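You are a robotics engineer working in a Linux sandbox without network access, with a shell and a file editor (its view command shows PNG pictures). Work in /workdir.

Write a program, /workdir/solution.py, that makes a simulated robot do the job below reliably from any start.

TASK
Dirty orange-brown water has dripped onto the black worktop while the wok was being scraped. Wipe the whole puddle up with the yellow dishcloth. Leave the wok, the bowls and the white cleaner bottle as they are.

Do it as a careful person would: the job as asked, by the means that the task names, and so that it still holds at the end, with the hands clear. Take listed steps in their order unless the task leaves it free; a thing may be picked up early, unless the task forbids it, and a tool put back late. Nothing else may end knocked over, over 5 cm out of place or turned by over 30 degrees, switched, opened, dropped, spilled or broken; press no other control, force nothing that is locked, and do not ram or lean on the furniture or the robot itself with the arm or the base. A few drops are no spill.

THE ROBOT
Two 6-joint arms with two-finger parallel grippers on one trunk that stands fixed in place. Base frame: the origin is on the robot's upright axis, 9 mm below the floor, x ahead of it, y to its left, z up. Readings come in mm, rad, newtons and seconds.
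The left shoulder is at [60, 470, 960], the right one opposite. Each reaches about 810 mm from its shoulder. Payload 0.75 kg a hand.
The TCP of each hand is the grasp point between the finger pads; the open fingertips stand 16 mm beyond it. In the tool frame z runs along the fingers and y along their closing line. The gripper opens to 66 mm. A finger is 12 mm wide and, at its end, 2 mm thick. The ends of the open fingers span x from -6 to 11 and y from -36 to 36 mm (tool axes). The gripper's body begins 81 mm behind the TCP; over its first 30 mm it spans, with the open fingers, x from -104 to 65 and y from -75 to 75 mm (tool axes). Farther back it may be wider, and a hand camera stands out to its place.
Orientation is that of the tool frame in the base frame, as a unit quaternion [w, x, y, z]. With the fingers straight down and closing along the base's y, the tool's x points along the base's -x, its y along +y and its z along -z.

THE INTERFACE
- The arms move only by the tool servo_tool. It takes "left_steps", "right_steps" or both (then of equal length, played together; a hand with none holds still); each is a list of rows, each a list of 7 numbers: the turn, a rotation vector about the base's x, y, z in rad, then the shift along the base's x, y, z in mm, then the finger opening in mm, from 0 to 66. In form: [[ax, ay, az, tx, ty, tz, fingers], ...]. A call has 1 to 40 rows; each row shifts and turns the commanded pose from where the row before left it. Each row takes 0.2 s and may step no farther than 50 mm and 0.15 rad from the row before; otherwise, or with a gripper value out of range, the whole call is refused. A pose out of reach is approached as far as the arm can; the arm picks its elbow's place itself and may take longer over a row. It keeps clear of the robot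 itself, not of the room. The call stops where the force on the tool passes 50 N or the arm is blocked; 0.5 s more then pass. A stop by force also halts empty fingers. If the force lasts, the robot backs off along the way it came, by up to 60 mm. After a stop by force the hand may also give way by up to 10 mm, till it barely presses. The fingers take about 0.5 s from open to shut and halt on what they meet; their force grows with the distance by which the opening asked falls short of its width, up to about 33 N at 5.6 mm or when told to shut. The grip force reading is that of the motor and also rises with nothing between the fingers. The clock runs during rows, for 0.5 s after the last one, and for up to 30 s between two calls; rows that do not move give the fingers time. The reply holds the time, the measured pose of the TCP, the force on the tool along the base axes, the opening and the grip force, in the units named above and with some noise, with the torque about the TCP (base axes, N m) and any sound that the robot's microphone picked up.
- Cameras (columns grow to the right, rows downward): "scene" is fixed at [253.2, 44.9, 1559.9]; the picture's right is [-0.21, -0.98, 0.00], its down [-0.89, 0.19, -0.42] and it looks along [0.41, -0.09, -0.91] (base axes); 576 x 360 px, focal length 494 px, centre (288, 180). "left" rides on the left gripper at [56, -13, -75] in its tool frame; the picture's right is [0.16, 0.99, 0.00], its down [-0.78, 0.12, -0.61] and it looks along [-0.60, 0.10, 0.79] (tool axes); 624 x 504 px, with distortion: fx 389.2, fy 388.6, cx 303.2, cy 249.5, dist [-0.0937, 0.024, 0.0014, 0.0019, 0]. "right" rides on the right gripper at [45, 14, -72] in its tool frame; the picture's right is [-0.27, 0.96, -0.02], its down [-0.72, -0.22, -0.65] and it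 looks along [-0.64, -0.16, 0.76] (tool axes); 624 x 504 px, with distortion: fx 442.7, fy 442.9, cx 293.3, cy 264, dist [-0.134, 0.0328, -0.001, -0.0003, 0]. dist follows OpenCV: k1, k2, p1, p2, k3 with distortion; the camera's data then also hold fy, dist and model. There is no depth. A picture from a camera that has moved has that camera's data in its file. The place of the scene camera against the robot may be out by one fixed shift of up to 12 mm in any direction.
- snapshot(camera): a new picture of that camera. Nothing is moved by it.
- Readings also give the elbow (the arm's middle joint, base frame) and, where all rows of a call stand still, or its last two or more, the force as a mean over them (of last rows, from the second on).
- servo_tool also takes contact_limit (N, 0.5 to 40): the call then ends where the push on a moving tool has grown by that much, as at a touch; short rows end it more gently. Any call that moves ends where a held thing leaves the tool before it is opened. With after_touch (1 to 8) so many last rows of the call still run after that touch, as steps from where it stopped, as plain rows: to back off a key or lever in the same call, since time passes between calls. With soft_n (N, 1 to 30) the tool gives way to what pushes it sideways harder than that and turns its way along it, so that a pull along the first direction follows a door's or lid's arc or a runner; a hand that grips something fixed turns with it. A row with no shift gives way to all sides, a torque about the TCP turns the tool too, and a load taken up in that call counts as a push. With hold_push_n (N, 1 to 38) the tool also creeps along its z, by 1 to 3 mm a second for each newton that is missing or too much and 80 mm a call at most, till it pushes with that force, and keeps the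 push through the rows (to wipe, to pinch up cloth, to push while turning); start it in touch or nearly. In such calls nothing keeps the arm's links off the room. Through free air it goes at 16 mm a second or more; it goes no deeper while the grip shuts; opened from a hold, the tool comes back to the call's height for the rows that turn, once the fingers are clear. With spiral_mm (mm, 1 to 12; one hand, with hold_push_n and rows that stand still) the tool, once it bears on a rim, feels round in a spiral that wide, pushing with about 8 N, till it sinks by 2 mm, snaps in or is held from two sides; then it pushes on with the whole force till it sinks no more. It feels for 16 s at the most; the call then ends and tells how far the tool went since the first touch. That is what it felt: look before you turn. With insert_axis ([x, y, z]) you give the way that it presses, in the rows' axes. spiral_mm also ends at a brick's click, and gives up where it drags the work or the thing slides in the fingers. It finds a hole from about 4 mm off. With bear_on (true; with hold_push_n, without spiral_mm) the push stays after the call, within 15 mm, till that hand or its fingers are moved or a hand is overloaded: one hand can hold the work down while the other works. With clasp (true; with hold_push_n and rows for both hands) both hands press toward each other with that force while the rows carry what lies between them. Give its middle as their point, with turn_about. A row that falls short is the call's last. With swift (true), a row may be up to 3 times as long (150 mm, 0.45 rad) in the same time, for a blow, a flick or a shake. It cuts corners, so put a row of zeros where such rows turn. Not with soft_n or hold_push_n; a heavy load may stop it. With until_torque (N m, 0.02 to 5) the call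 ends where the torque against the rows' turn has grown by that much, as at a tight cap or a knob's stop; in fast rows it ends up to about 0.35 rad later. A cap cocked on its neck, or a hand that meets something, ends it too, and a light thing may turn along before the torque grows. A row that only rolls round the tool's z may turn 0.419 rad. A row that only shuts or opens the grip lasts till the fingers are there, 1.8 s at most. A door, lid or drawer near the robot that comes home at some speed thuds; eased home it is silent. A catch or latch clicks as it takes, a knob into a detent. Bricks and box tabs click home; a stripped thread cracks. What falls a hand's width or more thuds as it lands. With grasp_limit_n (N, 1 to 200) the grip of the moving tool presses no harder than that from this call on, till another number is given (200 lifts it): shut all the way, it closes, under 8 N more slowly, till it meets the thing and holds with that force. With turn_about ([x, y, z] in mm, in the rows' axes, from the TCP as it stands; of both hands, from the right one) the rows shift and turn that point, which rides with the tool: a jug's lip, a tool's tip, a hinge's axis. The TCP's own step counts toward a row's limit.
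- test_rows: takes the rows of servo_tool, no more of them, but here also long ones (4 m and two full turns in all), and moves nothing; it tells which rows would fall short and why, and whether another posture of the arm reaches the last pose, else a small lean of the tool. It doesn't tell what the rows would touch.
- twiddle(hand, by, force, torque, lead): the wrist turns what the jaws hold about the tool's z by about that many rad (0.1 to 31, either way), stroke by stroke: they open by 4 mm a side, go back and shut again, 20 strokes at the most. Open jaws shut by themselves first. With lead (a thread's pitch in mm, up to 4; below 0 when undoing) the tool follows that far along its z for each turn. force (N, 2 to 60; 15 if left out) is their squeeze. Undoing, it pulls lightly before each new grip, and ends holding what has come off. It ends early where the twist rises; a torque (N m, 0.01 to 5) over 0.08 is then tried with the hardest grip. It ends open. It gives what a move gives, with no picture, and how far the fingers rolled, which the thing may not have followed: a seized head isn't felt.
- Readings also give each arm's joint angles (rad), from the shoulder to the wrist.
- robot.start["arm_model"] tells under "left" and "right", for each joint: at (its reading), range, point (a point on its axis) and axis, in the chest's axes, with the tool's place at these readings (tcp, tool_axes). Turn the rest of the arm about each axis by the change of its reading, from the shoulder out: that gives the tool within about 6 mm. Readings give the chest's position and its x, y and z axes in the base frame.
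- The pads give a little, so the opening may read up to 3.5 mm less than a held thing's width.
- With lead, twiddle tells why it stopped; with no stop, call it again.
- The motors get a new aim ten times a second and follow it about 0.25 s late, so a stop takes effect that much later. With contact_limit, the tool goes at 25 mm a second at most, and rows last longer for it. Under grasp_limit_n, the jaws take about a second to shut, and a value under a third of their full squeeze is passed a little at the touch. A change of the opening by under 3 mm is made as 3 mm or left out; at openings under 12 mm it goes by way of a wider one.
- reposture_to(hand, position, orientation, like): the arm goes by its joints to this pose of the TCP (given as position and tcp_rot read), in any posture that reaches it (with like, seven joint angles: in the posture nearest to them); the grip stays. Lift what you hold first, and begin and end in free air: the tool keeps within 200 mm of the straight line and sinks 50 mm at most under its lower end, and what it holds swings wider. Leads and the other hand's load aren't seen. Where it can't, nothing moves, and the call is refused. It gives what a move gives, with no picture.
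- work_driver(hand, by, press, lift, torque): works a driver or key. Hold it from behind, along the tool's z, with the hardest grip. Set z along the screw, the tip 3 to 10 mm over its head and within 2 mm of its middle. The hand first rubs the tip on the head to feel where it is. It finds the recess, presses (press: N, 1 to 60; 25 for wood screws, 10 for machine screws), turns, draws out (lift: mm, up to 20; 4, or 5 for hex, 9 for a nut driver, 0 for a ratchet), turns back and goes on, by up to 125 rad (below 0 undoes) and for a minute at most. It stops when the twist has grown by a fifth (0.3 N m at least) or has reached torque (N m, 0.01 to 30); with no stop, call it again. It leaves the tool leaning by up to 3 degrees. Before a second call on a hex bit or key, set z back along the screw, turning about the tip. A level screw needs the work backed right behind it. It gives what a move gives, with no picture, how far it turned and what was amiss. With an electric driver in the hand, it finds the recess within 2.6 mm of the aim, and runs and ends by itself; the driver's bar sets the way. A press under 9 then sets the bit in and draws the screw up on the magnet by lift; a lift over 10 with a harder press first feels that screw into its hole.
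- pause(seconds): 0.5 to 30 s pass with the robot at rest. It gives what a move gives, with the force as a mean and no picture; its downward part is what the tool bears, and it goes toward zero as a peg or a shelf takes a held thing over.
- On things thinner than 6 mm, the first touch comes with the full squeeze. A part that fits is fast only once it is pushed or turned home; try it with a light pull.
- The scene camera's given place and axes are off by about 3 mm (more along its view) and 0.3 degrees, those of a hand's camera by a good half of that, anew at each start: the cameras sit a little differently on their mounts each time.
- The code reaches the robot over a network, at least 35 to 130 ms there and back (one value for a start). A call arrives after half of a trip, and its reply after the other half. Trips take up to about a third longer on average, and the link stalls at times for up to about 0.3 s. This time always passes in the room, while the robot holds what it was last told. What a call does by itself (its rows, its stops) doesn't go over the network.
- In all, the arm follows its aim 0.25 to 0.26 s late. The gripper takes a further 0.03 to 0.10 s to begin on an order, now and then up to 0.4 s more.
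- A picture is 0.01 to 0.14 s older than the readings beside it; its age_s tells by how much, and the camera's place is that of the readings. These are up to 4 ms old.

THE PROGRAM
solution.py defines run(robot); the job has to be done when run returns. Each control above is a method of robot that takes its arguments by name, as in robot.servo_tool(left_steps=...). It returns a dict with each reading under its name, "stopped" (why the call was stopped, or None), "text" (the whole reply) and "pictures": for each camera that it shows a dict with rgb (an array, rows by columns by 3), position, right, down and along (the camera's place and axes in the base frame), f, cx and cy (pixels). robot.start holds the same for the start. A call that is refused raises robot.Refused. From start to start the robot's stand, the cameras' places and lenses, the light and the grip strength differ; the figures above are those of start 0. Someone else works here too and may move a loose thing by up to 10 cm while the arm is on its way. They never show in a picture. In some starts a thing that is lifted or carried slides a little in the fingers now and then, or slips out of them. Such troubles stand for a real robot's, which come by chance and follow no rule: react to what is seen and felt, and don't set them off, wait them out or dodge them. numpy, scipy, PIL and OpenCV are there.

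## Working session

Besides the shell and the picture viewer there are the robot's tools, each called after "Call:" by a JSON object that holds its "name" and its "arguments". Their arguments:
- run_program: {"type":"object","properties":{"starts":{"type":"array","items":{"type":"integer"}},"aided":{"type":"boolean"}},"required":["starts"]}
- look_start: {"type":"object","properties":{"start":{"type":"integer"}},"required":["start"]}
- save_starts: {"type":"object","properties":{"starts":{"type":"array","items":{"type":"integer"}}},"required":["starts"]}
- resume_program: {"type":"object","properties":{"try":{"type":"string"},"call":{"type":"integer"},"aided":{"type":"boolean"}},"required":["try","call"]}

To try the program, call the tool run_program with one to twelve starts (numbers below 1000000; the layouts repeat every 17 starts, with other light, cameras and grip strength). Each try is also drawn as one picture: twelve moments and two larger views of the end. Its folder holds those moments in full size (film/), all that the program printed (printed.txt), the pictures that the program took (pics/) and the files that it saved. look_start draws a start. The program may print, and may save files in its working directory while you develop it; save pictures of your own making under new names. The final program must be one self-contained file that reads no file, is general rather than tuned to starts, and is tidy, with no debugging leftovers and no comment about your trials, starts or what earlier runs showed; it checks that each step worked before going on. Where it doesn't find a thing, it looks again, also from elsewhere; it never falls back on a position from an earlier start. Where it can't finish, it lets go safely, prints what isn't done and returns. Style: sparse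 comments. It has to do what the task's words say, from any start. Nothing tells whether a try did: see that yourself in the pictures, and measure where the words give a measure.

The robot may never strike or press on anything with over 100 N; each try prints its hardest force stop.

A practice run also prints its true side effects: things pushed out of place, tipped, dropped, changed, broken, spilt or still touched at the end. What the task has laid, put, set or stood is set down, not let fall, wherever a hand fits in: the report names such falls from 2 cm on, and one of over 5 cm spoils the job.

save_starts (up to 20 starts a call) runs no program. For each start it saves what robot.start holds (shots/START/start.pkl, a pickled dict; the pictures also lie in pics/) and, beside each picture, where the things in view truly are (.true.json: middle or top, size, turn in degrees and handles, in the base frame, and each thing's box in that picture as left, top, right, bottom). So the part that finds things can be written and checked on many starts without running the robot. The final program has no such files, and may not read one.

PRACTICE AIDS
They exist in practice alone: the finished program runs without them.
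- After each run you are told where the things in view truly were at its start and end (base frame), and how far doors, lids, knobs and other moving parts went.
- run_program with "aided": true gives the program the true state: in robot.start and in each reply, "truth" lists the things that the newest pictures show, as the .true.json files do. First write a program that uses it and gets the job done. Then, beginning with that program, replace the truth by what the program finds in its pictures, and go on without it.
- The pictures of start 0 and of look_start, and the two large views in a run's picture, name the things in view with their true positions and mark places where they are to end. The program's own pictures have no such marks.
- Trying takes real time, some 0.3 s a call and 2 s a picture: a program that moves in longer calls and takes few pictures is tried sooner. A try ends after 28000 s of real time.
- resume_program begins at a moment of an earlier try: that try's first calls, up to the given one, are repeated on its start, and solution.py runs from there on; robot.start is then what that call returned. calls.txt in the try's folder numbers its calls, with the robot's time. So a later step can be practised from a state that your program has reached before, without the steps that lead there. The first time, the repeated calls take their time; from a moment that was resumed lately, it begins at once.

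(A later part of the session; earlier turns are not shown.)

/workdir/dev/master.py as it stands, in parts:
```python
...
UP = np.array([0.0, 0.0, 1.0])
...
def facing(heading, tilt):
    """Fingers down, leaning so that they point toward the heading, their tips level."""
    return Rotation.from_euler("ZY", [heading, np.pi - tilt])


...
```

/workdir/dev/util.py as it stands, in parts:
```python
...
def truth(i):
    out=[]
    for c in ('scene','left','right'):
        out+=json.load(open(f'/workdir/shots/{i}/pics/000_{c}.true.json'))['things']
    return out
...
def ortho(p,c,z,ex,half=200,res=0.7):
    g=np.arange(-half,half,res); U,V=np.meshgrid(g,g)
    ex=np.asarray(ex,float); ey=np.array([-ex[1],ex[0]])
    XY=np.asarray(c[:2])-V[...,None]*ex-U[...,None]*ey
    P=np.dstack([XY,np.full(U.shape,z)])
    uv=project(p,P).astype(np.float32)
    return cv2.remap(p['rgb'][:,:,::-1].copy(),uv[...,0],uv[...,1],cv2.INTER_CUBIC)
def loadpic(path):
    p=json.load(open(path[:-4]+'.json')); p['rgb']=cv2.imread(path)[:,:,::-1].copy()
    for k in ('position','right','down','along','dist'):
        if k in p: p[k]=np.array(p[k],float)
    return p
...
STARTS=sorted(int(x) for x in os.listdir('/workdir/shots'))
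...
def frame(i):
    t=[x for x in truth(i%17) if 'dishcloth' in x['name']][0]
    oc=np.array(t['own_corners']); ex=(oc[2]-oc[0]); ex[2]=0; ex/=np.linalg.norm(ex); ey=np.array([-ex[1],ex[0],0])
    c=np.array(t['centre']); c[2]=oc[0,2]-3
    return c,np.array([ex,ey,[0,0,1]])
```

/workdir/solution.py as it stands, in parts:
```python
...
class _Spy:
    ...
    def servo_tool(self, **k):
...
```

```bash
cd /workdir && cat dev/hook.py; cat dev/ends.py; cat dev/tops.py; cat dev/edit.py; cat dev/sheet.py
```

```text
# ---- development hook
_run = run
_n = [0]


def _draw(job, view, tag):
    top = job.top
    im = np.clip(view.rgb, 0, 255).astype(np.uint8)[:, :, ::-1].copy()
    im[~view.seen] = im[~view.seen] // 2 + np.array([40, 0, 0], np.uint8)
    im = cv2.resize(im, None, fx=2, fy=2, interpolation=cv2.INTER_CUBIC)
    for m, c in ((top.cloth, (0, 255, 0)), (top.puddle, (255, 120, 0)), (top.wet, (0, 0, 255)), (top.wood, (255, 0, 255)), (top.room == 0, (255, 255, 0))):
        m = cv2.resize(m.astype(np.uint8), None, fx=2, fy=2, interpolation=cv2.INTER_NEAREST)
        cv2.drawContours(im, cv2.findContours(m, cv2.RETR_LIST, cv2.CHAIN_APPROX_NONE)[0], -1, c, 1)
    for p in _tips:
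        i, j = top.cell(p)
        cv2.circle(im, (int(2 * j), int(2 * i)), 1, (255, 255, 255), -1)
    del _tips[:]
    i, j = (int(2 * v) for v in top.cell(top.focus))
    i, j = np.clip([i, j], 260, 2 * SIZE - 260)
    _n[0] += 1
    cv2.imwrite(f"top_{_n[0]:02d}_{tag}.png", im[i - 260:i + 260, j - 260:j + 260][::-1, ::-1])


def _wrap(cls, name, after):
    inner = getattr(cls, name)

    def outer(self, *a, **k):
        out = inner(self, *a, **k)
        after(self, out, *a)
        return out
    setattr(cls, name, outer)


_log = []
_tips = []
_job = []


def _say(*a):
    _log.append(" ".join(str(x) for x in a))


_wrap(Job, "__init__", lambda j, o, *a: _job.append(j))
_wrap(Job, "discover", lambda j, o, v: (_say("discover", o, "cloth", area(j.top.cloth), "puddle", area(j.top.puddle)), _draw(j, v, "discover")))
_wrap(Worktop, "find_water", lambda t, o, v: (_say("water", area(t.wet), "cloth", area(t.cloth), t.centre(t.cloth).round(), "home", np.round(_job[0].home if _job[0].home is not None else 0)), _draw(_job[0], v, "water")))
_wrap(Job, "plan", lambda j, g, *a: _say("plan", j.roadmap.hand.name, g[0][:2].round(), np.degrees(g[0][2:]).round(), "inward", np.degrees(bearing(j.top.inward)).round()))
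_wrap(Job, "press", lambda j, o, *a: _tips.append(j.hand.tip))
_wrap(Job, "line_up", lambda j, f, *a: _say("fix", np.degrees(f.as_rotvec()).round(1)))


class _Spy:
    def __init__(self, robot):
        self.r, self.start, self.Refused, self.snapshot = robot, robot.start, robot.Refused, robot.snapshot

    def servo_tool(self, **k):
        import inspect
        r = self.r.servo_tool(**k)
        who = "/".join([f.function for f in inspect.stack(0)[2:] if f.function not in ("move", "press", "outer")][:2])
        for h in _job[0].hands:
            if h.name + "_steps" in k:
                w, x, y, z = r[h.name + "_tcp_rot"]
                t = Rotation.from_quat([x, y, z, w])
                p = np.array(r[h.name + "_position"])
                _say(f"{r['time']:6.1f} {who:20s} {h.name[0]} n={len(k[h.name + '_steps']):2d} tip", (p + TIP * t.apply(UP)).round(), "err", (p - h.aim).round(), "rot", np.degrees((t * h.aim_turn.inv()).as_rotvec()).round(), "F", np.round(r[h.name + "_force"]), "w", r[h.name + "_gripper_width"], "ht", np.degrees([bearing(t.apply(UP)), np.arccos(-t.apply(UP)[2])]).round(), r["stopped"] or "", [l for l in r["text"].split("\n") if "reach" in l or "sound" in l] or "")
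        return r


def run(robot):
    try:
        _run(_Spy(robot))
    finally:
        open("log.txt", "w").write("\n".join(_log) + "\n")
"""first survey picture and last scene picture of each run, orthorectified round the puddle"""
import sys,glob,re,os
sys.path.insert(0,'/workdir/dev')
from util import *
tiles=[]
runs=[]
for a in sys.argv[1:]:
    runs+=sorted(glob.glob(f'/workdir/runs/{a}*'),key=lambda r:int(r.split('start')[1]))
for r in runs:
    k=int(r.split('start')[1])
    pics=sorted(glob.glob(r+'/pics/*_scene.png'))
    c,R=frame(k)
    mid=c+R[0]*-20+R[1]*90
    row=[]
    for p in (pics[min(1,len(pics)-1)],pics[-1]):
        im=ortho(loadpic(p),mid,c[2],R[0][:2],half=200,res=1.0)[60:-60]
        row.append(im)
    row[1]=(255*(row[1]/255.)**0.75).astype(np.uint8)
    row[0]=cv2.resize(row[0],None,fx=.5,fy=.5); row[0]=np.vstack([row[0],np.zeros_like(row[0])])
    t=np.hstack(row); cv2.putText(t,os.path.basename(r),(4,170),0,.55,(255,255,255),1)
    tiles.append(t)
n=3 if len(tiles)>4 else 2
while len(tiles)%n: tiles.append(np.zeros_like(tiles[0]))
cv2.imwrite('/workdir/dev/sheet.png',np.vstack([np.hstack(tiles[i:i+n]) for i in range(0,len(tiles),n)]))
import sys,glob,cv2,numpy as np,os
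fs=[]
for a in sys.argv[1:]: fs+=sorted(glob.glob(f'/workdir/runs/{a}/top_*.png'))
t=[]
for f in fs:
    im=cv2.resize(cv2.imread(f),(380,380),interpolation=cv2.INTER_AREA); cv2.putText(im,f.split('runs/')[1][:-4],(4,14),0,.45,(255,255,255),1); t.append(im)
n=min(len(t),4 if len(t)<13 else 5)
while len(t)%n: t.append(np.zeros_like(t[0]))
cv2.imwrite('/workdir/dev/sheet.png',np.vstack([np.hstack(t[i:i+n]) for i in range(0,len(t),n)]))
s=open('/workdir/dev/master.py').read()
def between(a,b,new):
    global s
    i=s.index(a); j=s.index(b,i)
    s=s[:i]+new+s[j:]
def rep(a,b):
    global s
    assert s.count(a)==1,(a,s.count(a))
    s=s.replace(a,b)
def save():
    open('/workdir/dev/master.py','w').write(s)
    open('/workdir/solution.py','w').write(s+open('/workdir/dev/hook.py').read())
import sys,glob,cv2,numpy as np
d=sys.argv[1]; cams=sys.argv[2].split(','); cols=int(sys.argv[3]); w=int(sys.argv[4])
fs=sorted(f for f in glob.glob(d+'/pics/*.png') if any(c in f.split('/')[-1] for c in cams))
if len(sys.argv)>5: fs=eval('fs['+sys.argv[5]+']')
ims=[]
for f in fs:
    im=cv2.imread(f); h=int(w*(0.625 if cams==['scene'] else 0.81)); s=min(w/im.shape[1],h/im.shape[0])
    im=cv2.resize(im,None,fx=s,fy=s,interpolation=cv2.INTER_AREA)[:h,:w]; o=np.zeros((h,w,3),np.uint8); o[:im.shape[0],:im.shape[1]]=im
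    cv2.putText(o,f.split('/')[-1][:-4],(3,14),0,0.5,(0,0,255),1); ims.append(o)
while len(ims)%cols: ims.append(ims[0]*0)
cv2.imwrite('/workdir/dev/sheet.png',np.vstack([np.hstack(ims[k:k+cols]) for k in range(0,len(ims),cols)]))
```

View /workdir/runs/016_start108/film.png

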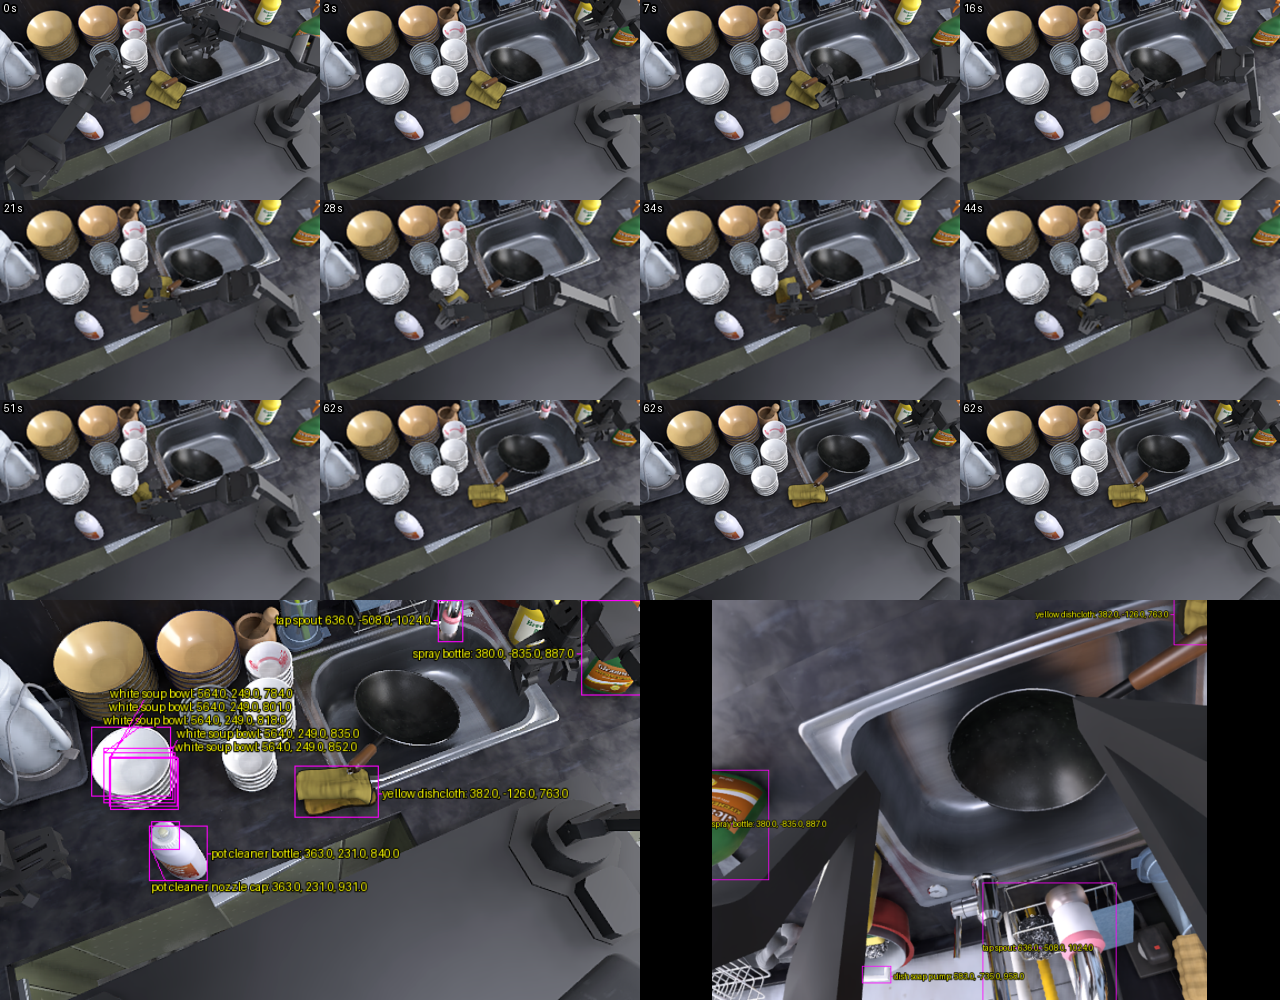

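```bash
cd /workdir && python3 dev/sheet.py runs/016_start108 scene 3 576
```

```text
(no output)
```

View /workdir/dev/sheet.png

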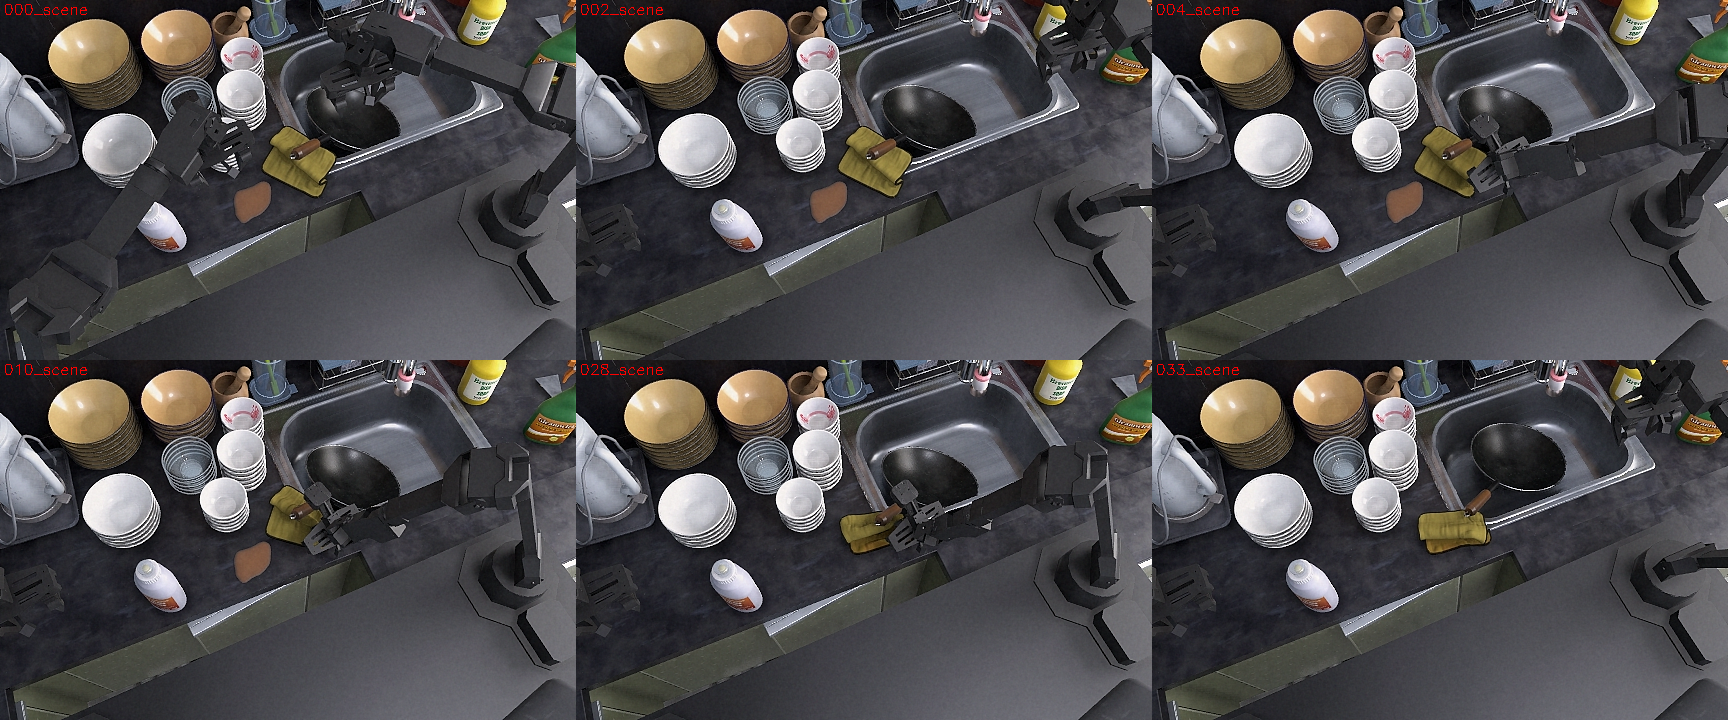

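```bash
cd /workdir && cat dev/util.py | head -60; python3 - <<'E'
import cv2,numpy as np,glob
fs=sorted(glob.glob('runs/016_start108/pics/*scene.png'))[1:]
t=[]
for f in fs:
    im=cv2.imread(f)[50:210,240:440]; im=cv2.resize(im,None,fx=3,fy=3,interpolation=cv2.INTER_CUBIC)
    im=(255*(im/255.)**.6).astype(np.uint8)
    cv2.putText(im,f.split('/')[-1],(3,14),0,.5,(0,0,255),1); t.append(im)
f='runs/016_start108/film/08_51s.png'; im=cv2.imread(f); print(im.shape)
im=cv2.resize(im,(576*3,360*3),interpolation=cv2.INTER_CUBIC)[150:630,720:1320]; im=(255*(im/255.)**.6).astype(np.uint8);cv2.putText(im,'51s',(3,14),0,.5,(0,0,255),1); t.insert(3,im)
cv2.imwrite('dev/sheet.png',np.vstack([np.hstack(t[:3]),np.hstack(t[3:])]))
E
cat shots/6/pics/*scene*.true.json | head -c 2500
```

```text
import pickle,numpy as np,cv2,json
def load(i): return pickle.load(open(f'/workdir/shots/{i}/start.pkl','rb'))
def truth(i):
    out=[]
    for c in ('scene','left','right'):
        out+=json.load(open(f'/workdir/shots/{i}/pics/000_{c}.true.json'))['things']
    return out
def project(p,P):
    P=np.asarray(P,float)-np.asarray(p['position'])
    z=P@np.asarray(p['along']); x=P@np.asarray(p['right'])/z; y=P@np.asarray(p['down'])/z
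    if 'dist' in p:
        k1,k2,p1,p2,k3=p['dist']; r=x*x+y*y; g=1+k1*r+k2*r*r+k3*r**3
        x,y=x*g+2*p1*x*y+p2*(r+2*x*x),y*g+p1*(r+2*y*y)+2*p2*x*y
    return np.stack([p['cx']+p['f']*x,p['cy']+p.get('fy',p['f'])*y],-1)
def ray(p,uv):
    uv=np.asarray(uv,float).reshape(-1,1,2)
    K=np.array([[p['f'],0,p['cx']],[0,p.get('fy',p['f']),p['cy']],[0,0,1]])
    n=cv2.undistortPoints(uv,K,np.asarray(p.get('dist',np.zeros(5)),float)).reshape(-1,2)
    d=n[:,:1]*np.asarray(p['right'])+n[:,1:]*np.asarray(p['down'])+np.asarray(p['along'])
    return d/np.linalg.norm(d,axis=1,keepdims=True)
def ortho(p,c,z,ex,half=200,res=0.7):
    g=np.arange(-half,half,res); U,V=np.meshgrid(g,g)
    ex=np.asarray(ex,float); ey=np.array([-ex[1],ex[0]])
    XY=np.asarray(c[:2])-V[...,None]*ex-U[...,None]*ey
    P=np.dstack([XY,np.full(U.shape,z)])
    uv=project(p,P).astype(np.float32)
    return cv2.remap(p['rgb'][:,:,::-1].copy(),uv[...,0],uv[...,1],cv2.INTER_CUBIC)
def loadpic(path):
    p=json.load(open(path[:-4]+'.json')); p['rgb']=cv2.imread(path)[:,:,::-1].copy()
    for k in ('position','right','down','along','dist'):
        if k in p: p[k]=np.array(p[k],float)
    return p
import os
STARTS=sorted(int(x) for x in os.listdir('/workdir/shots'))
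np.set_printoptions(suppress=True,precision=1,linewidth=200)
def frame(i):
    t=[x for x in truth(i%17) if 'dishcloth' in x['name']][0]
    oc=np.array(t['own_corners']); ex=(oc[2]-oc[0]); ex[2]=0; ex/=np.linalg.norm(ex); ey=np.array([-ex[1],ex[0],0])
    c=np.array(t['centre']); c[2]=oc[0,2]-3
    return c,np.array([ex,ey,[0,0,1]])
(400, 640, 3)
{"time_s": 0.0, "things": [{"name": "yellow dishcloth", "centre": [410.0, -130.0, 762.0], "corners": [[517.0, -142.0, 758.0], [430.0, -37.0, 755.0], [306.0, -133.0, 755.0], [384.0, -220.0, 758.0]], "top_z": 784.0, "own_corners": [[306.0, -133.0, 755.0], [384.0, -220.0, 758.0], [517.0, -142.0, 758.0], [430.0, -37.0, 755.0]], "lies_open": 0.73, "box": [339, 181, 441, 287]}, {"name": "pot cleaner nozzle cap", "centre": [363.0, 231.0, 931.0], "size": [47.0, 47.0, 40.0], "yaw": -143.0, "tilt": 0, "foot_top_z": [911.0, 951.0], "box": [209, 27, 241, 63]}, {"name": "rose-pattern rice bowl", "centre": [485.0, 27.0, 848.0], "size": [108.0, 108.0, 56.0], "yaw": 48.0, "tilt": 0, "foot_top_z": [820.0, 876.0], "box": [336, 79, 405, 141]}, {"name": "rose-pattern rice bowl", "centre": [485.0, 27.0, 831.0], "size": [108.0, 108.0, 56.0], "yaw": 168.0, "tilt": 0, "foot_top_z": [803.0, 859.0], "box": [335, 108, 400, 146]}, {"name": "pot cleaner bottle", "centre": [363.0, 231.0, 840.0], "size": [100.0, 68.0, 176.0], "yaw": -143.0, "tilt": 0, "foot_top_z": [752.0, 928.0], "box": [207, 41, 255, 122]}, {"name": "rose-pattern rice bowl", "centre": [485.0, 27.0, 814.0], "size": [108.0, 108.0, 56.0], "yaw": -102.0, "tilt": 0, "foot_top_z": [786.0, 842.0], "box": [334, 112, 398, 150]}, {"name": "rose-pattern rice bowl", "centre": [485.0, 27.0, 797.0], "size": [108.0, 108.0, 56.0], "yaw": 168.0, "tilt": 0, "foot_top_z": [769.0, 825.0], "box": [333, 117, 396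, 154]}, {"name": "rose-pattern rice bowl", "centre": [485.0, 27.0, 780.0], "size": [108.0, 108.0, 56.0], "yaw": 138.0, "tilt": 0, "foot_top_z": [752.0, 808.0], "box": [332, 122, 392, 157]}, {"name": "white soup bowl", "centre": [564.0, 249.0, 852.0], "size": [160.0, 160.0, 64.0], "yaw": 80.0, "tilt": 0, "foot_top_z": [820.0, 884.0], "box": [274, 0, 363, 28]}, {"name": "plain rice bowl", "centre": [572.0, -53.0, 875.0], "size": [112.0, 112.0, 60.0], "yaw": 28.0, "tilt": 0, "foot_top_z": [845.0, 905.0], "box": [415, 73, 490, 140]}, {"name": "glass bowl", "centre": [621.0, 65.0, 848.0], "size": [123.0, 123.0, 56.0], "yaw": 58.0, "tilt": 0, "foot_top_z": [820.0, 876.0], "box": [380, 14, 455, 80]}, {"name": "white soup bowl", "centre": [564.0, 249.0, 835.0], "size": [160.0, 160.0, 64.0], "yaw": -160.0, "tilt": 0, "foot_top_z": [803.0, 867.0], "box": [272, 0, 363, 36]}, {"name": "plain rice bowl", "centre": [572.0, -53.0, 856.0], "size": [112.0, 112.0, 60.0], "yaw": -122.0, "tilt": 0, "foot_top_z": [826.0, 886.0], "box": [412, 93, 479, 1
```

View /workdir/dev/sheet.png

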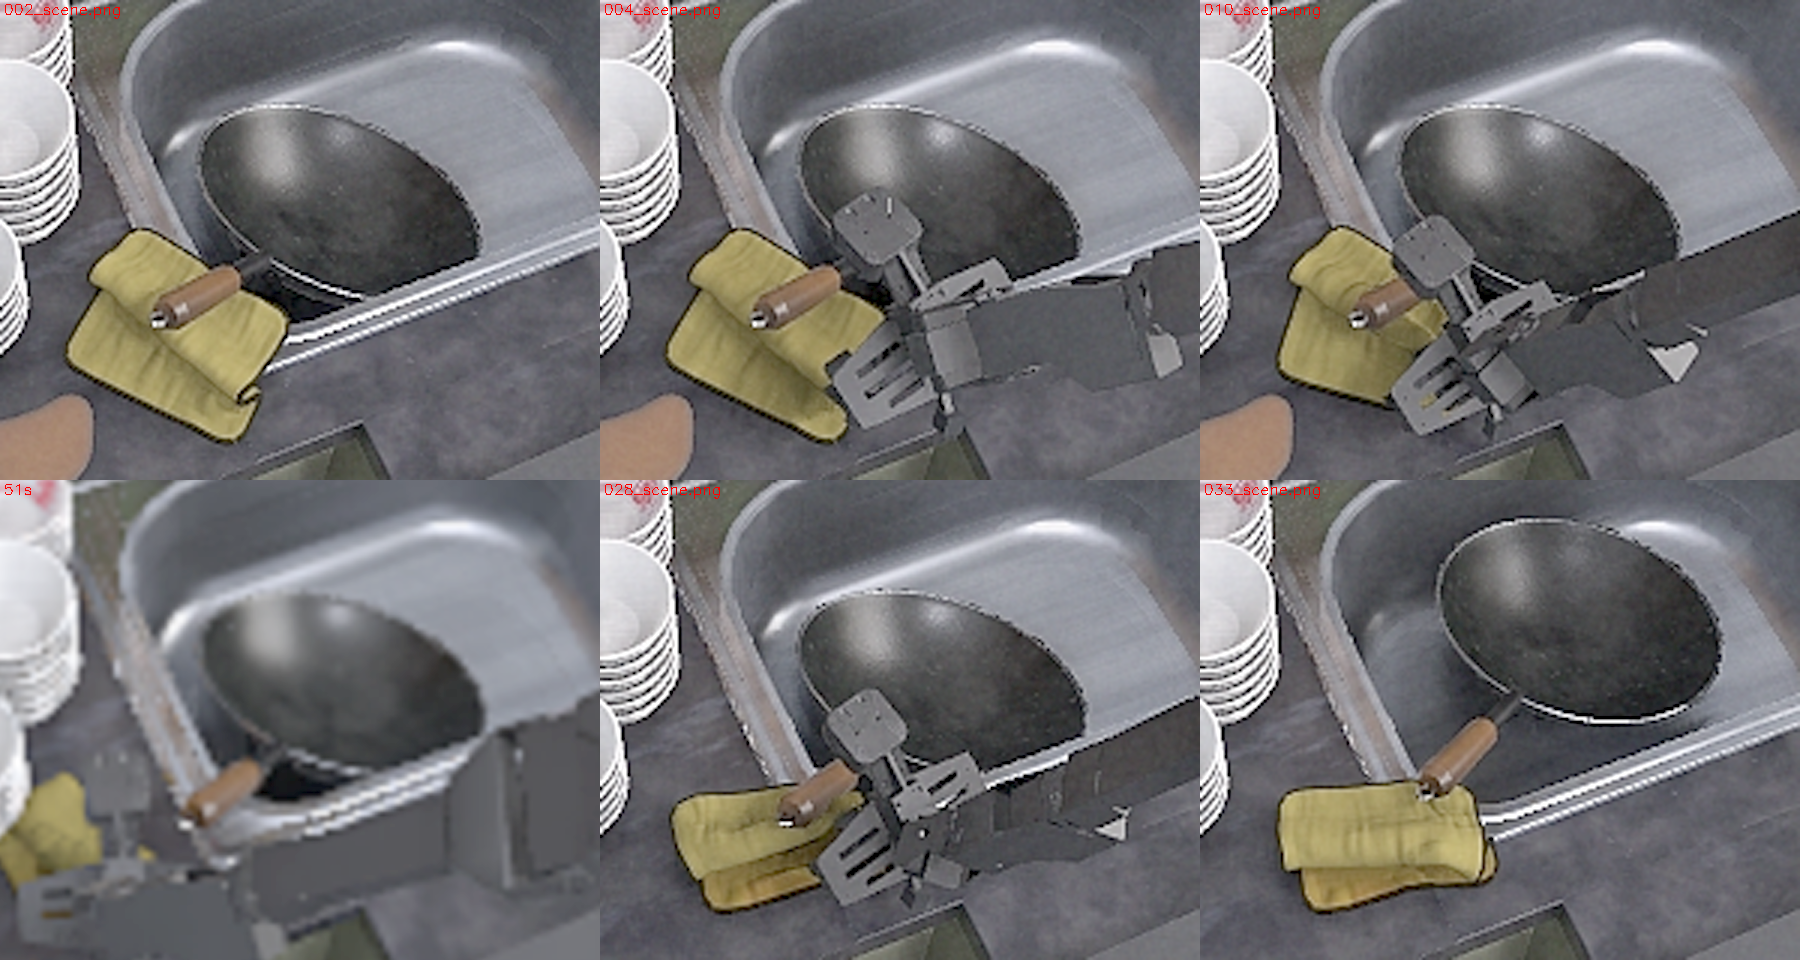

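```bash
cd /workdir && python3 - <<'E'
import sys; sys.path.insert(0,'dev')
from util import *
from collections import Counter
print(Counter(t['name'] for i in range(17) for t in truth(i)))
for i in range(17):
    for t in truth(i):
        if 'wok' in t['name']: print(i,t); break
import glob
t=[]
for f in sorted(glob.glob('runs/016_start108/film/*.png'))[3:9]:
    im=cv2.imread(f)
    im=cv2.resize(im,(576*3,360*3),interpolation=cv2.INTER_CUBIC)[200:680,620:1220]; im=(255*(im/255.)**.6).astype(np.uint8);cv2.putText(im,f[-10:],(3,14),0,.5,(0,0,255),1); t.append(im)
cv2.imwrite('dev/sheet.png',np.vstack([np.hstack(t[:3]),np.hstack(t[3:])]))
E
```

```text
Counter({'rose-pattern rice bowl': 240, 'plain rice bowl': 147, 'white soup bowl': 141, 'glass bowl': 60, 'yellow dishcloth': 51, 'pot cleaner nozzle cap': 48, 'pot cleaner bottle': 48, 'black wok': 9, 'tap spout': 3})
10 {'name': 'black wok', 'centre': [497.0, -317.0, 694.0], 'size': [472.0, 280.0, 112.0], 'yaw': 113.0, 'tilt': 26, 'foot_top_z': [539.0, 849.0], 'handles': [[447.0, -200.0, 792.0]], 'box': [309, 82, 480, 179]}
11 {'name': 'black wok', 'centre': [639.0, -129.0, 705.0], 'size': [472.0, 280.0, 112.0], 'yaw': 125.0, 'tilt': 26, 'foot_top_z': [550.0, 860.0], 'handles': [[566.0, -26.0, 803.0]], 'box': [294, 105, 416, 177]}
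14 {'name': 'black wok', 'centre': [561.0, -166.0, 695.0], 'size': [472.0, 280.0, 112.0], 'yaw': 120.0, 'tilt': 26, 'foot_top_z': [540.0, 850.0], 'handles': [[498.0, -55.0, 793.0]], 'box': [335, 100, 518, 215]}
```

View /workdir/dev/sheet.png

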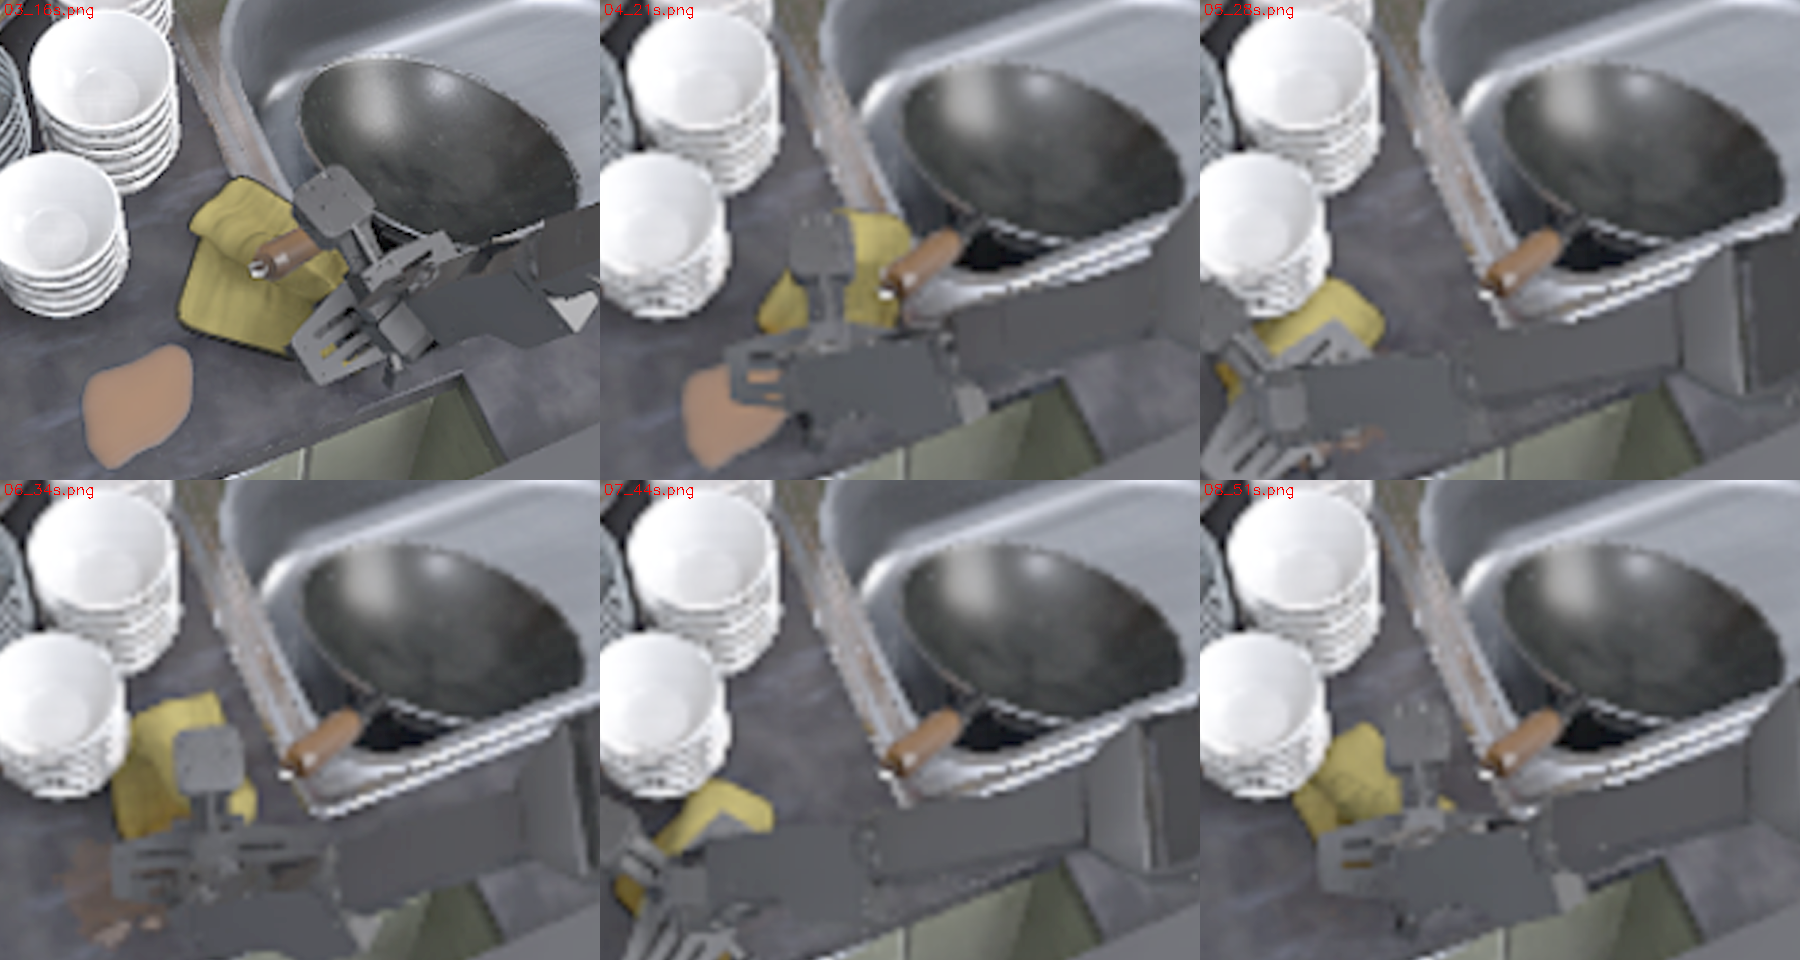

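```bash
cd /workdir && cp dev/master.py solution.py && cat >> solution.py <<'E'


def run(robot):
    def snap(tag):
        r = robot.snapshot(camera="scene")
        r2 = robot.snapshot(camera="right")
        w = [t for q in (r, r2) for t in q.get("truth", []) if "wok" in t["name"]]
        print(tag, r["time"], r["right_position"], r["right_force"], w[:1])
        return r
    r = snap("start")
    w, x, y, z = r["right_tcp_rot"]
    turn = Rotation.from_quat([x, y, z, w])
    back = -turn.apply(UP)
    robot.servo_tool(right_steps=[[0, 0, 0, 0, 0, 0, 45.0]] * 2)
    snap("open")
    for k in range(2):
        robot.servo_tool(right_steps=[[0, 0, 0, *(20 * back), 45.0]] * 2)
        snap("back")
    for k in range(2):
        robot.servo_tool(right_steps=[[0, 0, 0, *(back[:2] * 40 / 6), 33, 45.0]] * 3)
        snap("up")
    robot.servo_tool(right_steps=[[0, 0, 0, -1, -35, 4, 66.0]] * 8)
    snap("park")
E
```

```text
(no output)
```

Call:
{"name": "resume_program", "arguments": {"try": "016_start108", "call": 22, "aided": true}}

```text
start 108: the program crashed; ended at 56 s after 2 calls; force stops 0; side effects: cloth is still touched; picture: runs/017_start108/film.png
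truly, at the start (base frame, mm): yellow dishcloth middle [410.0, -129.0, 762.0], its own corners [[306.0, -133.0, 755.0], [384.0, -220.0, 758.0], [517.0, -142.0, 758.0], [430.0, -37.0, 755.0]], 73% lying open; pot cleaner nozzle cap middle [363.0, 231.0, 931.0], turned -142.0 degrees; rose-pattern rice bowl middle [485.0, 27.0, 848.0], turned 48.0 degrees; rose-pattern rice bowl middle [485.0, 27.0, 831.0], turned 168.0 degrees; pot cleaner bottle middle [363.0, 231.0, 840.0], turned -142.0 degrees; rose-pattern rice bowl middle [485.0, 27.0, 814.0], turned -102.0 degrees; rose-pattern rice bowl middle [485.0, 27.0, 797.0], turned 168.0 degrees; rose-pattern rice bowl middle [485.0, 27.0, 780.0], turned 138.0 degrees; plain rice bowl middle [572.0, -53.0, 875.0], turned 28.0 degrees; plain rice bowl middle [572.0, -53.0, 856.0], turned -122.0 degrees; plain rice bowl middle [572.0, -53.0, 838.0], turned 28.0 degrees; plain rice bowl middle [572.0, -53.0, 819.0], turned 88.0 degrees; glass bowl middle [621.0, 65.0, 848.0], turned 58.0 degrees; white soup bowl middle [564.0, 249.0, 852.0], turned 80.0 degrees; glass bowl middle [621.0, 65.0, 831.0], turned 178.0 degrees; plain rice bowl middle [572.0, -53.0, 801.0], turned 88.0 degrees
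truly, at the end (base frame, mm): yellow dishcloth middle [386.0, -125.0, 766.0], its own corners [[327.0, -189.0, 755.0], [399.0, -201.0, 761.0], [453.0, -57.0, 755.0], [356.0, -47.0, 755.0]], 49% lying open; black wok middle [469.0, -273.0, 697.0], turned 122.0 degrees; pot cleaner nozzle cap middle [363.0, 231.0, 931.0], turned -142.0 degrees; rose-pattern rice bowl middle [485.0, 27.0, 780.0], turned 138.0 degrees; rose-pattern rice bowl middle [485.0, 27.0, 797.0], turned 168.0 degrees; rose-pattern rice bowl middle [485.0, 27.0, 814.0], turned -102.0 degrees; plain rice bowl middle [572.0, -53.0, 782.0], turned 58.0 degrees; plain rice bowl middle [572.0, -53.0, 801.0], turned 88.0 degrees; rose-pattern rice bowl middle [485.0, 27.0, 831.0], turned 168.0 degrees; plain rice bowl middle [572.0, -53.0, 819.0], turned 88.0 degrees; plain rice bowl middle [572.0, -53.0, 838.0], turned 28.0 degrees; rose-pattern rice bowl middle [485.0, 27.0, 848.0], turned 48.0 degrees; plain rice bowl middle [572.0, -53.0, 856.0], turned -122.0 degrees; plain rice bowl middle [572.0, -53.0, 875.0], turned 28.0 degrees; pot cleaner bottle middle [363.0, 231.0, 840.0], turned -142.0 degrees; red-pattern rice bowl middle [686.0, -99.0, 797.0], turned -92.0 degrees
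truly, parts that move: tap spout turns from 0 (shut) to 45 (open) degrees: 0 at the start, 0 to 0 on the way, 0 at the end; spray bottle trigger turns from 0 (shut) to 20 (open) degrees: -0 at the start, -0 to -0 on the way, -0 at the end
Traceback (most recent call last):
  File "solution.py", line 847, in run
    r = snap("start")
  File "solution.py", line 845, in snap
    print(tag, r["time"], r["right_position"], r["right_force"], w[:1])
               ~^^^^^^^^
KeyError: 'time'
```

```bash
cd /workdir && cp dev/master.py solution.py && cat >> solution.py <<'E'


def run(robot):
    def snap(tag, m):
        r = robot.snapshot(camera="scene")
        r2 = robot.snapshot(camera="right")
        w = [(t["centre"], t["yaw"], t["tilt"], t.get("handles")) for q in (r, r2) for t in q.get("truth", []) if "wok" in t["name"]]
        print(tag, m.get("time"), m.get("right_position"), m.get("right_force"), w[:1])
    snap("start", {})
    back = -facing(np.radians(18), np.radians(36)).apply(UP)
    snap("open", robot.servo_tool(right_steps=[[0, 0, 0, 0, 0, 0, 45.0]] * 2))
    for k in range(2):
        snap("back", robot.servo_tool(right_steps=[[0, 0, 0, *(20 * back), 45.0]] * 2))
    for k in range(2):
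        snap("up", robot.servo_tool(right_steps=[[0, 0, 0, *(back[:2] * 40 / 6), 33, 45.0]] * 3))
    snap("park", robot.servo_tool(right_steps=[[0, 0, 0, -1, -35, 4, 66.0]] * 8))
E
```

```text
(no output)
```

Call:
{"name": "resume_program", "arguments": {"try": "016_start108", "call": 22, "aided": true}}

```text
start 108: the program ran to its end; ended at 64 s after 20 calls; force stops 0; side effects: none; picture: runs/018_start108/film.png
truly, at the start (base frame, mm): yellow dishcloth middle [410.0, -129.0, 762.0], its own corners [[306.0, -133.0, 755.0], [384.0, -220.0, 758.0], [517.0, -142.0, 758.0], [430.0, -37.0, 755.0]], 73% lying open; pot cleaner nozzle cap middle [363.0, 231.0, 931.0], turned -142.0 degrees; rose-pattern rice bowl middle [485.0, 27.0, 848.0], turned 48.0 degrees; rose-pattern rice bowl middle [485.0, 27.0, 831.0], turned 168.0 degrees; pot cleaner bottle middle [363.0, 231.0, 840.0], turned -142.0 degrees; rose-pattern rice bowl middle [485.0, 27.0, 814.0], turned -102.0 degrees; rose-pattern rice bowl middle [485.0, 27.0, 797.0], turned 168.0 degrees; rose-pattern rice bowl middle [485.0, 27.0, 780.0], turned 138.0 degrees; plain rice bowl middle [572.0, -53.0, 875.0], turned 28.0 degrees; plain rice bowl middle [572.0, -53.0, 856.0], turned -122.0 degrees; plain rice bowl middle [572.0, -53.0, 838.0], turned 28.0 degrees; plain rice bowl middle [572.0, -53.0, 819.0], turned 88.0 degrees; glass bowl middle [621.0, 65.0, 848.0], turned 58.0 degrees; white soup bowl middle [564.0, 249.0, 852.0], turned 80.0 degrees; glass bowl middle [621.0, 65.0, 831.0], turned 178.0 degrees; plain rice bowl middle [572.0, -53.0, 801.0], turned 88.0 degrees
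truly, at the end (base frame, mm): yellow dishcloth middle [381.0, -126.0, 763.0], its own corners [[322.0, -196.0, 755.0], [401.0, -206.0, 761.0], [460.0, -67.0, 755.0], [356.0, -47.0, 755.0]], 54% lying open; pot cleaner nozzle cap middle [363.0, 231.0, 931.0], turned -142.0 degrees; pot cleaner bottle middle [363.0, 231.0, 840.0], turned -142.0 degrees; tap spout middle [636.0, -508.0, 1024.0], turned to 0.0 degrees (shut 0.0, open 45.0); spray bottle trigger middle [404.0, -807.0, 978.0], turned to -0.0 degrees (shut 0.0, open 20.0); white soup bowl middle [564.0, 249.0, 852.0], turned 80.0 degrees; white soup bowl middle [564.0, 249.0, 835.0], turned -160.0 degrees; white soup bowl middle [564.0, 249.0, 818.0], turned -70.0 degrees; dish soap pump middle [583.0, -735.0, 958.0], slid to -0.0 (shut 0.0, open 13.0); white soup bowl middle [564.0, 249.0, 801.0], turned -160.0 degrees; white soup bowl middle [564.0, 249.0, 784.0], turned 170.0 degrees; white serving bowl middle [564.0, 662.0, 871.0], turned -92.0 degrees; white serving bowl middle [564.0, 662.0, 853.0], turned -92.0 degrees; spray bottle middle [380.0, -835.0, 887.0], turned -130.0 degrees
truly, parts that move: tap spout turns from 0 (shut) to 45 (open) degrees: 0 at the start, 0 to 0 on the way, 0 at the end; spray bottle trigger turns from 0 (shut) to 20 (open) degrees: -0 at the start, -0 to -0 on the way, -0 at the end; dish soap pump slides from 0 (shut) to 13 (open) mm: -0 at the start, -0 to -0 on the way, -0 at the end
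start None None None [([469.0, -273.0, 697.0], 122.0, 26, [[401.0, -164.0, 794.0]])]
open 56.7 [365.5, -168.6, 776.9] [-0.7, 0.4, 5.5] [([476.0, -286.0, 693.0], 121.0, 23, [[406.0, -173.0, 784.0]])]
back 57.8 [342.8, -178.2, 796.4] [7.5, 9.4, -9.5] [([514.0, -334.0, 678.0], 125.0, 17, [[434.0, -217.0, 754.0]])]
back 58.9 [320.7, -184.4, 829.0] [6.5, 9.7, -8.1] [([514.0, -334.0, 678.0], 125.0, 17, [[434.0, -217.0, 754.0]])]
up 60.1 [308.8, -191.9, 924.5] [1.5, -1.3, -10.0] [([514.0, -334.0, 678.0], 125.0, 17, [[434.0, -217.0, 754.0]])]
up 61.4 [300.7, -192.2, 1024.8] [2.3, 0.6, -9.1] []
park 63.6 [289.5, -467.6, 1067.2] [-5.2, 2.9, -9.1] []
```

```bash
cd /workdir && cp dev/master.py solution.py && cat > dev/wok.py <<'E'
"""shift of the wok's bowl and handle between the first and last scene picture, in the worktop's frame (inward, left)"""
import sys,glob,os
sys.path.insert(0,'/workdir/dev')
from util import *
def rel():
    c,R=frame(10); t=[x for x in truth(10) if 'wok' in x['name']][0]
    return R@(np.array(t['centre'])-c),R@(np.array(t['handles'][0])-c)
C,H=rel()
def shift(a,b,P,ex,half):
    A=ortho(a,P,P[2],ex,half=half,res=1.).astype(np.float32); B=ortho(b,P,P[2],ex,half=half+90,res=1.).astype(np.float32)
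    return A,B
tiles=[]
runs=[]
for a in sys.argv[1:]: runs+=sorted(glob.glob(f'/workdir/runs/{a}*'),key=lambda r:int(r.split('start')[1]))
for r in runs:
    k=int(r.split('start')[1]); c,R=frame(k)
    pics=sorted(glob.glob(r+'/pics/*_scene.png'))
    if len(pics)<3: continue
    a,b=loadpic(pics[1]),loadpic(pics[-1])
    P=c+(0.5*C+0.5*H)@R; P[2]=c[2]
    A,B=[cv2.cvtColor((255*(ortho(p,P,P[2],R[0][:2],half=220,res=1.25)/255.)**.6).astype(np.uint8),cv2.COLOR_BGR2GRAY) for p in (a,b)]
    im=np.dstack([B,B,A]).copy(); cv2.putText(im,os.path.basename(r),(4,340),0,.5,(0,255,255),1); tiles.append(im)
n=min(5,len(tiles)) if len(tiles)>12 else min(4,len(tiles))
while len(tiles)%n: tiles.append(np.zeros_like(tiles[0]))
cv2.imwrite('/workdir/dev/sheet.png',np.vstack([np.hstack(tiles[i:i+n]) for i in range(0,len(tiles),n)]))
E
python3 - <<'E'
import sys; sys.path.insert(0,'/workdir/dev')
from util import *
for i in STARTS:
    ts=[x for x in truth(i) if 'wok' in x['name']]
    if ts:
        c,R=frame(i); t=ts[0]; cl=[x for x in truth(i) if 'cloth' in x['name']][0]
        print(i,R@(np.array(t['centre'])-c),R@(np.array(t['handles'][0])-c),t['tilt'],round(t['yaw']-np.degrees(np.arctan2(R[0,1],R[0,0]))),(np.array(cl['own_corners'])-c)@R.T if i==10 else '')
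c,R=frame(6); print(c,R)
for p in ([469.0, -273.0, 697.0],[401.0, -164.0, 794.0],[514.0, -334.0, 678.0],[434.0, -217.0, 754.0],[363,-148,762],[374,-165,764]): print(R@(np.array(p)-c))
E
python3 dev/wok.py 016 015
```

```text
10 [  73.1 -134.8  -54. ] [ 10.7 -24.   44. ] 26 119 [[-103.7   -8.3    3. ]
 [ -21.1  -91.8    6. ]
 [ 107.5   -8.3    6. ]
 [  16.    92.3    3. ]]
11 [  72.4 -134.3  -53. ] [ 10.5 -24.2  45. ] 26 119 
14 [  72.7 -134.7  -53. ] [ 10.8 -23.1  45. ] 26 119 
23 [  72.8 -134.   -53. ] [ 10.  -22.6  45. ] 26 119 
33 [  72.3 -134.3  -53. ] [ 10.2 -23.9  45. ] 26 120 
34 [  72.5 -134.6  -53. ] [ 10.3 -23.8  45. ] 26 120 
40 [  72.8 -134.   -53. ] [ 10.  -22.6  45. ] 26 119 
44 [  73.1 -134.8  -54. ] [ 10.7 -24.   44. ] 26 119 
45 [  72.4 -134.3  -53. ] [ 10.5 -24.2  45. ] 26 119 
49 [  73.4 -135.   -53. ] [ 11.2 -24.1  45. ] 26 119 
51 [  72.5 -134.6  -53. ] [ 10.3 -23.8  45. ] 26 120 
57 [  72.8 -134.   -53. ] [ 10.  -22.6  45. ] 26 119 
61 [  73.1 -134.8  -54. ] [ 10.7 -24.   44. ] 26 119 
64 [  72.7 -134.4  -53. ] [ 10.4 -24.1  45. ] 26 120 
65 [  72.7 -134.7  -53. ] [ 10.8 -24.1  45. ] 26 119 
66 [  73.4 -135.   -53. ] [ 11.2 -24.1  45. ] 26 119 
67 [  72.3 -134.3  -53. ] [ 10.2 -23.9  45. ] 26 120 
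68 [  72.5 -134.6  -53. ] [ 10.3 -23.8  45. ] 26 120 
76 [  72.6 -134.7  -53. ] [ 11.1 -23.9  45. ] 26 119 
78 [  73.1 -134.8  -54. ] [ 10.7 -24.   44. ] 26 119 
81 [  72.7 -134.4  -53. ] [ 10.4 -24.1  45. ] 26 120 
84 [  72.3 -134.3  -53. ] [ 10.2 -23.9  45. ] 26 120 
88 [  73. -134.  -53.] [ 10. -24.  45.] 26 119 
97 [  71.8 -135.2  -53. ] [ 10.3 -23.5  45. ] 26 119 
100 [  73.4 -135.   -53. ] [ 11.2 -24.1  45. ] 26 119 
[ 410. -130.  752.] [[ 1. -0.  0.]
 [ 0.  1.  0.]
 [ 0.  0.  1.]]
[  65.  -140.4  -55. ]
[ -7.5 -34.4  42. ]
[ 112.6 -199.4  -74. ]
[ 27.7 -85.9   2. ]
[-46.2 -20.   10. ]
[-34.5 -36.5  12. ]
```

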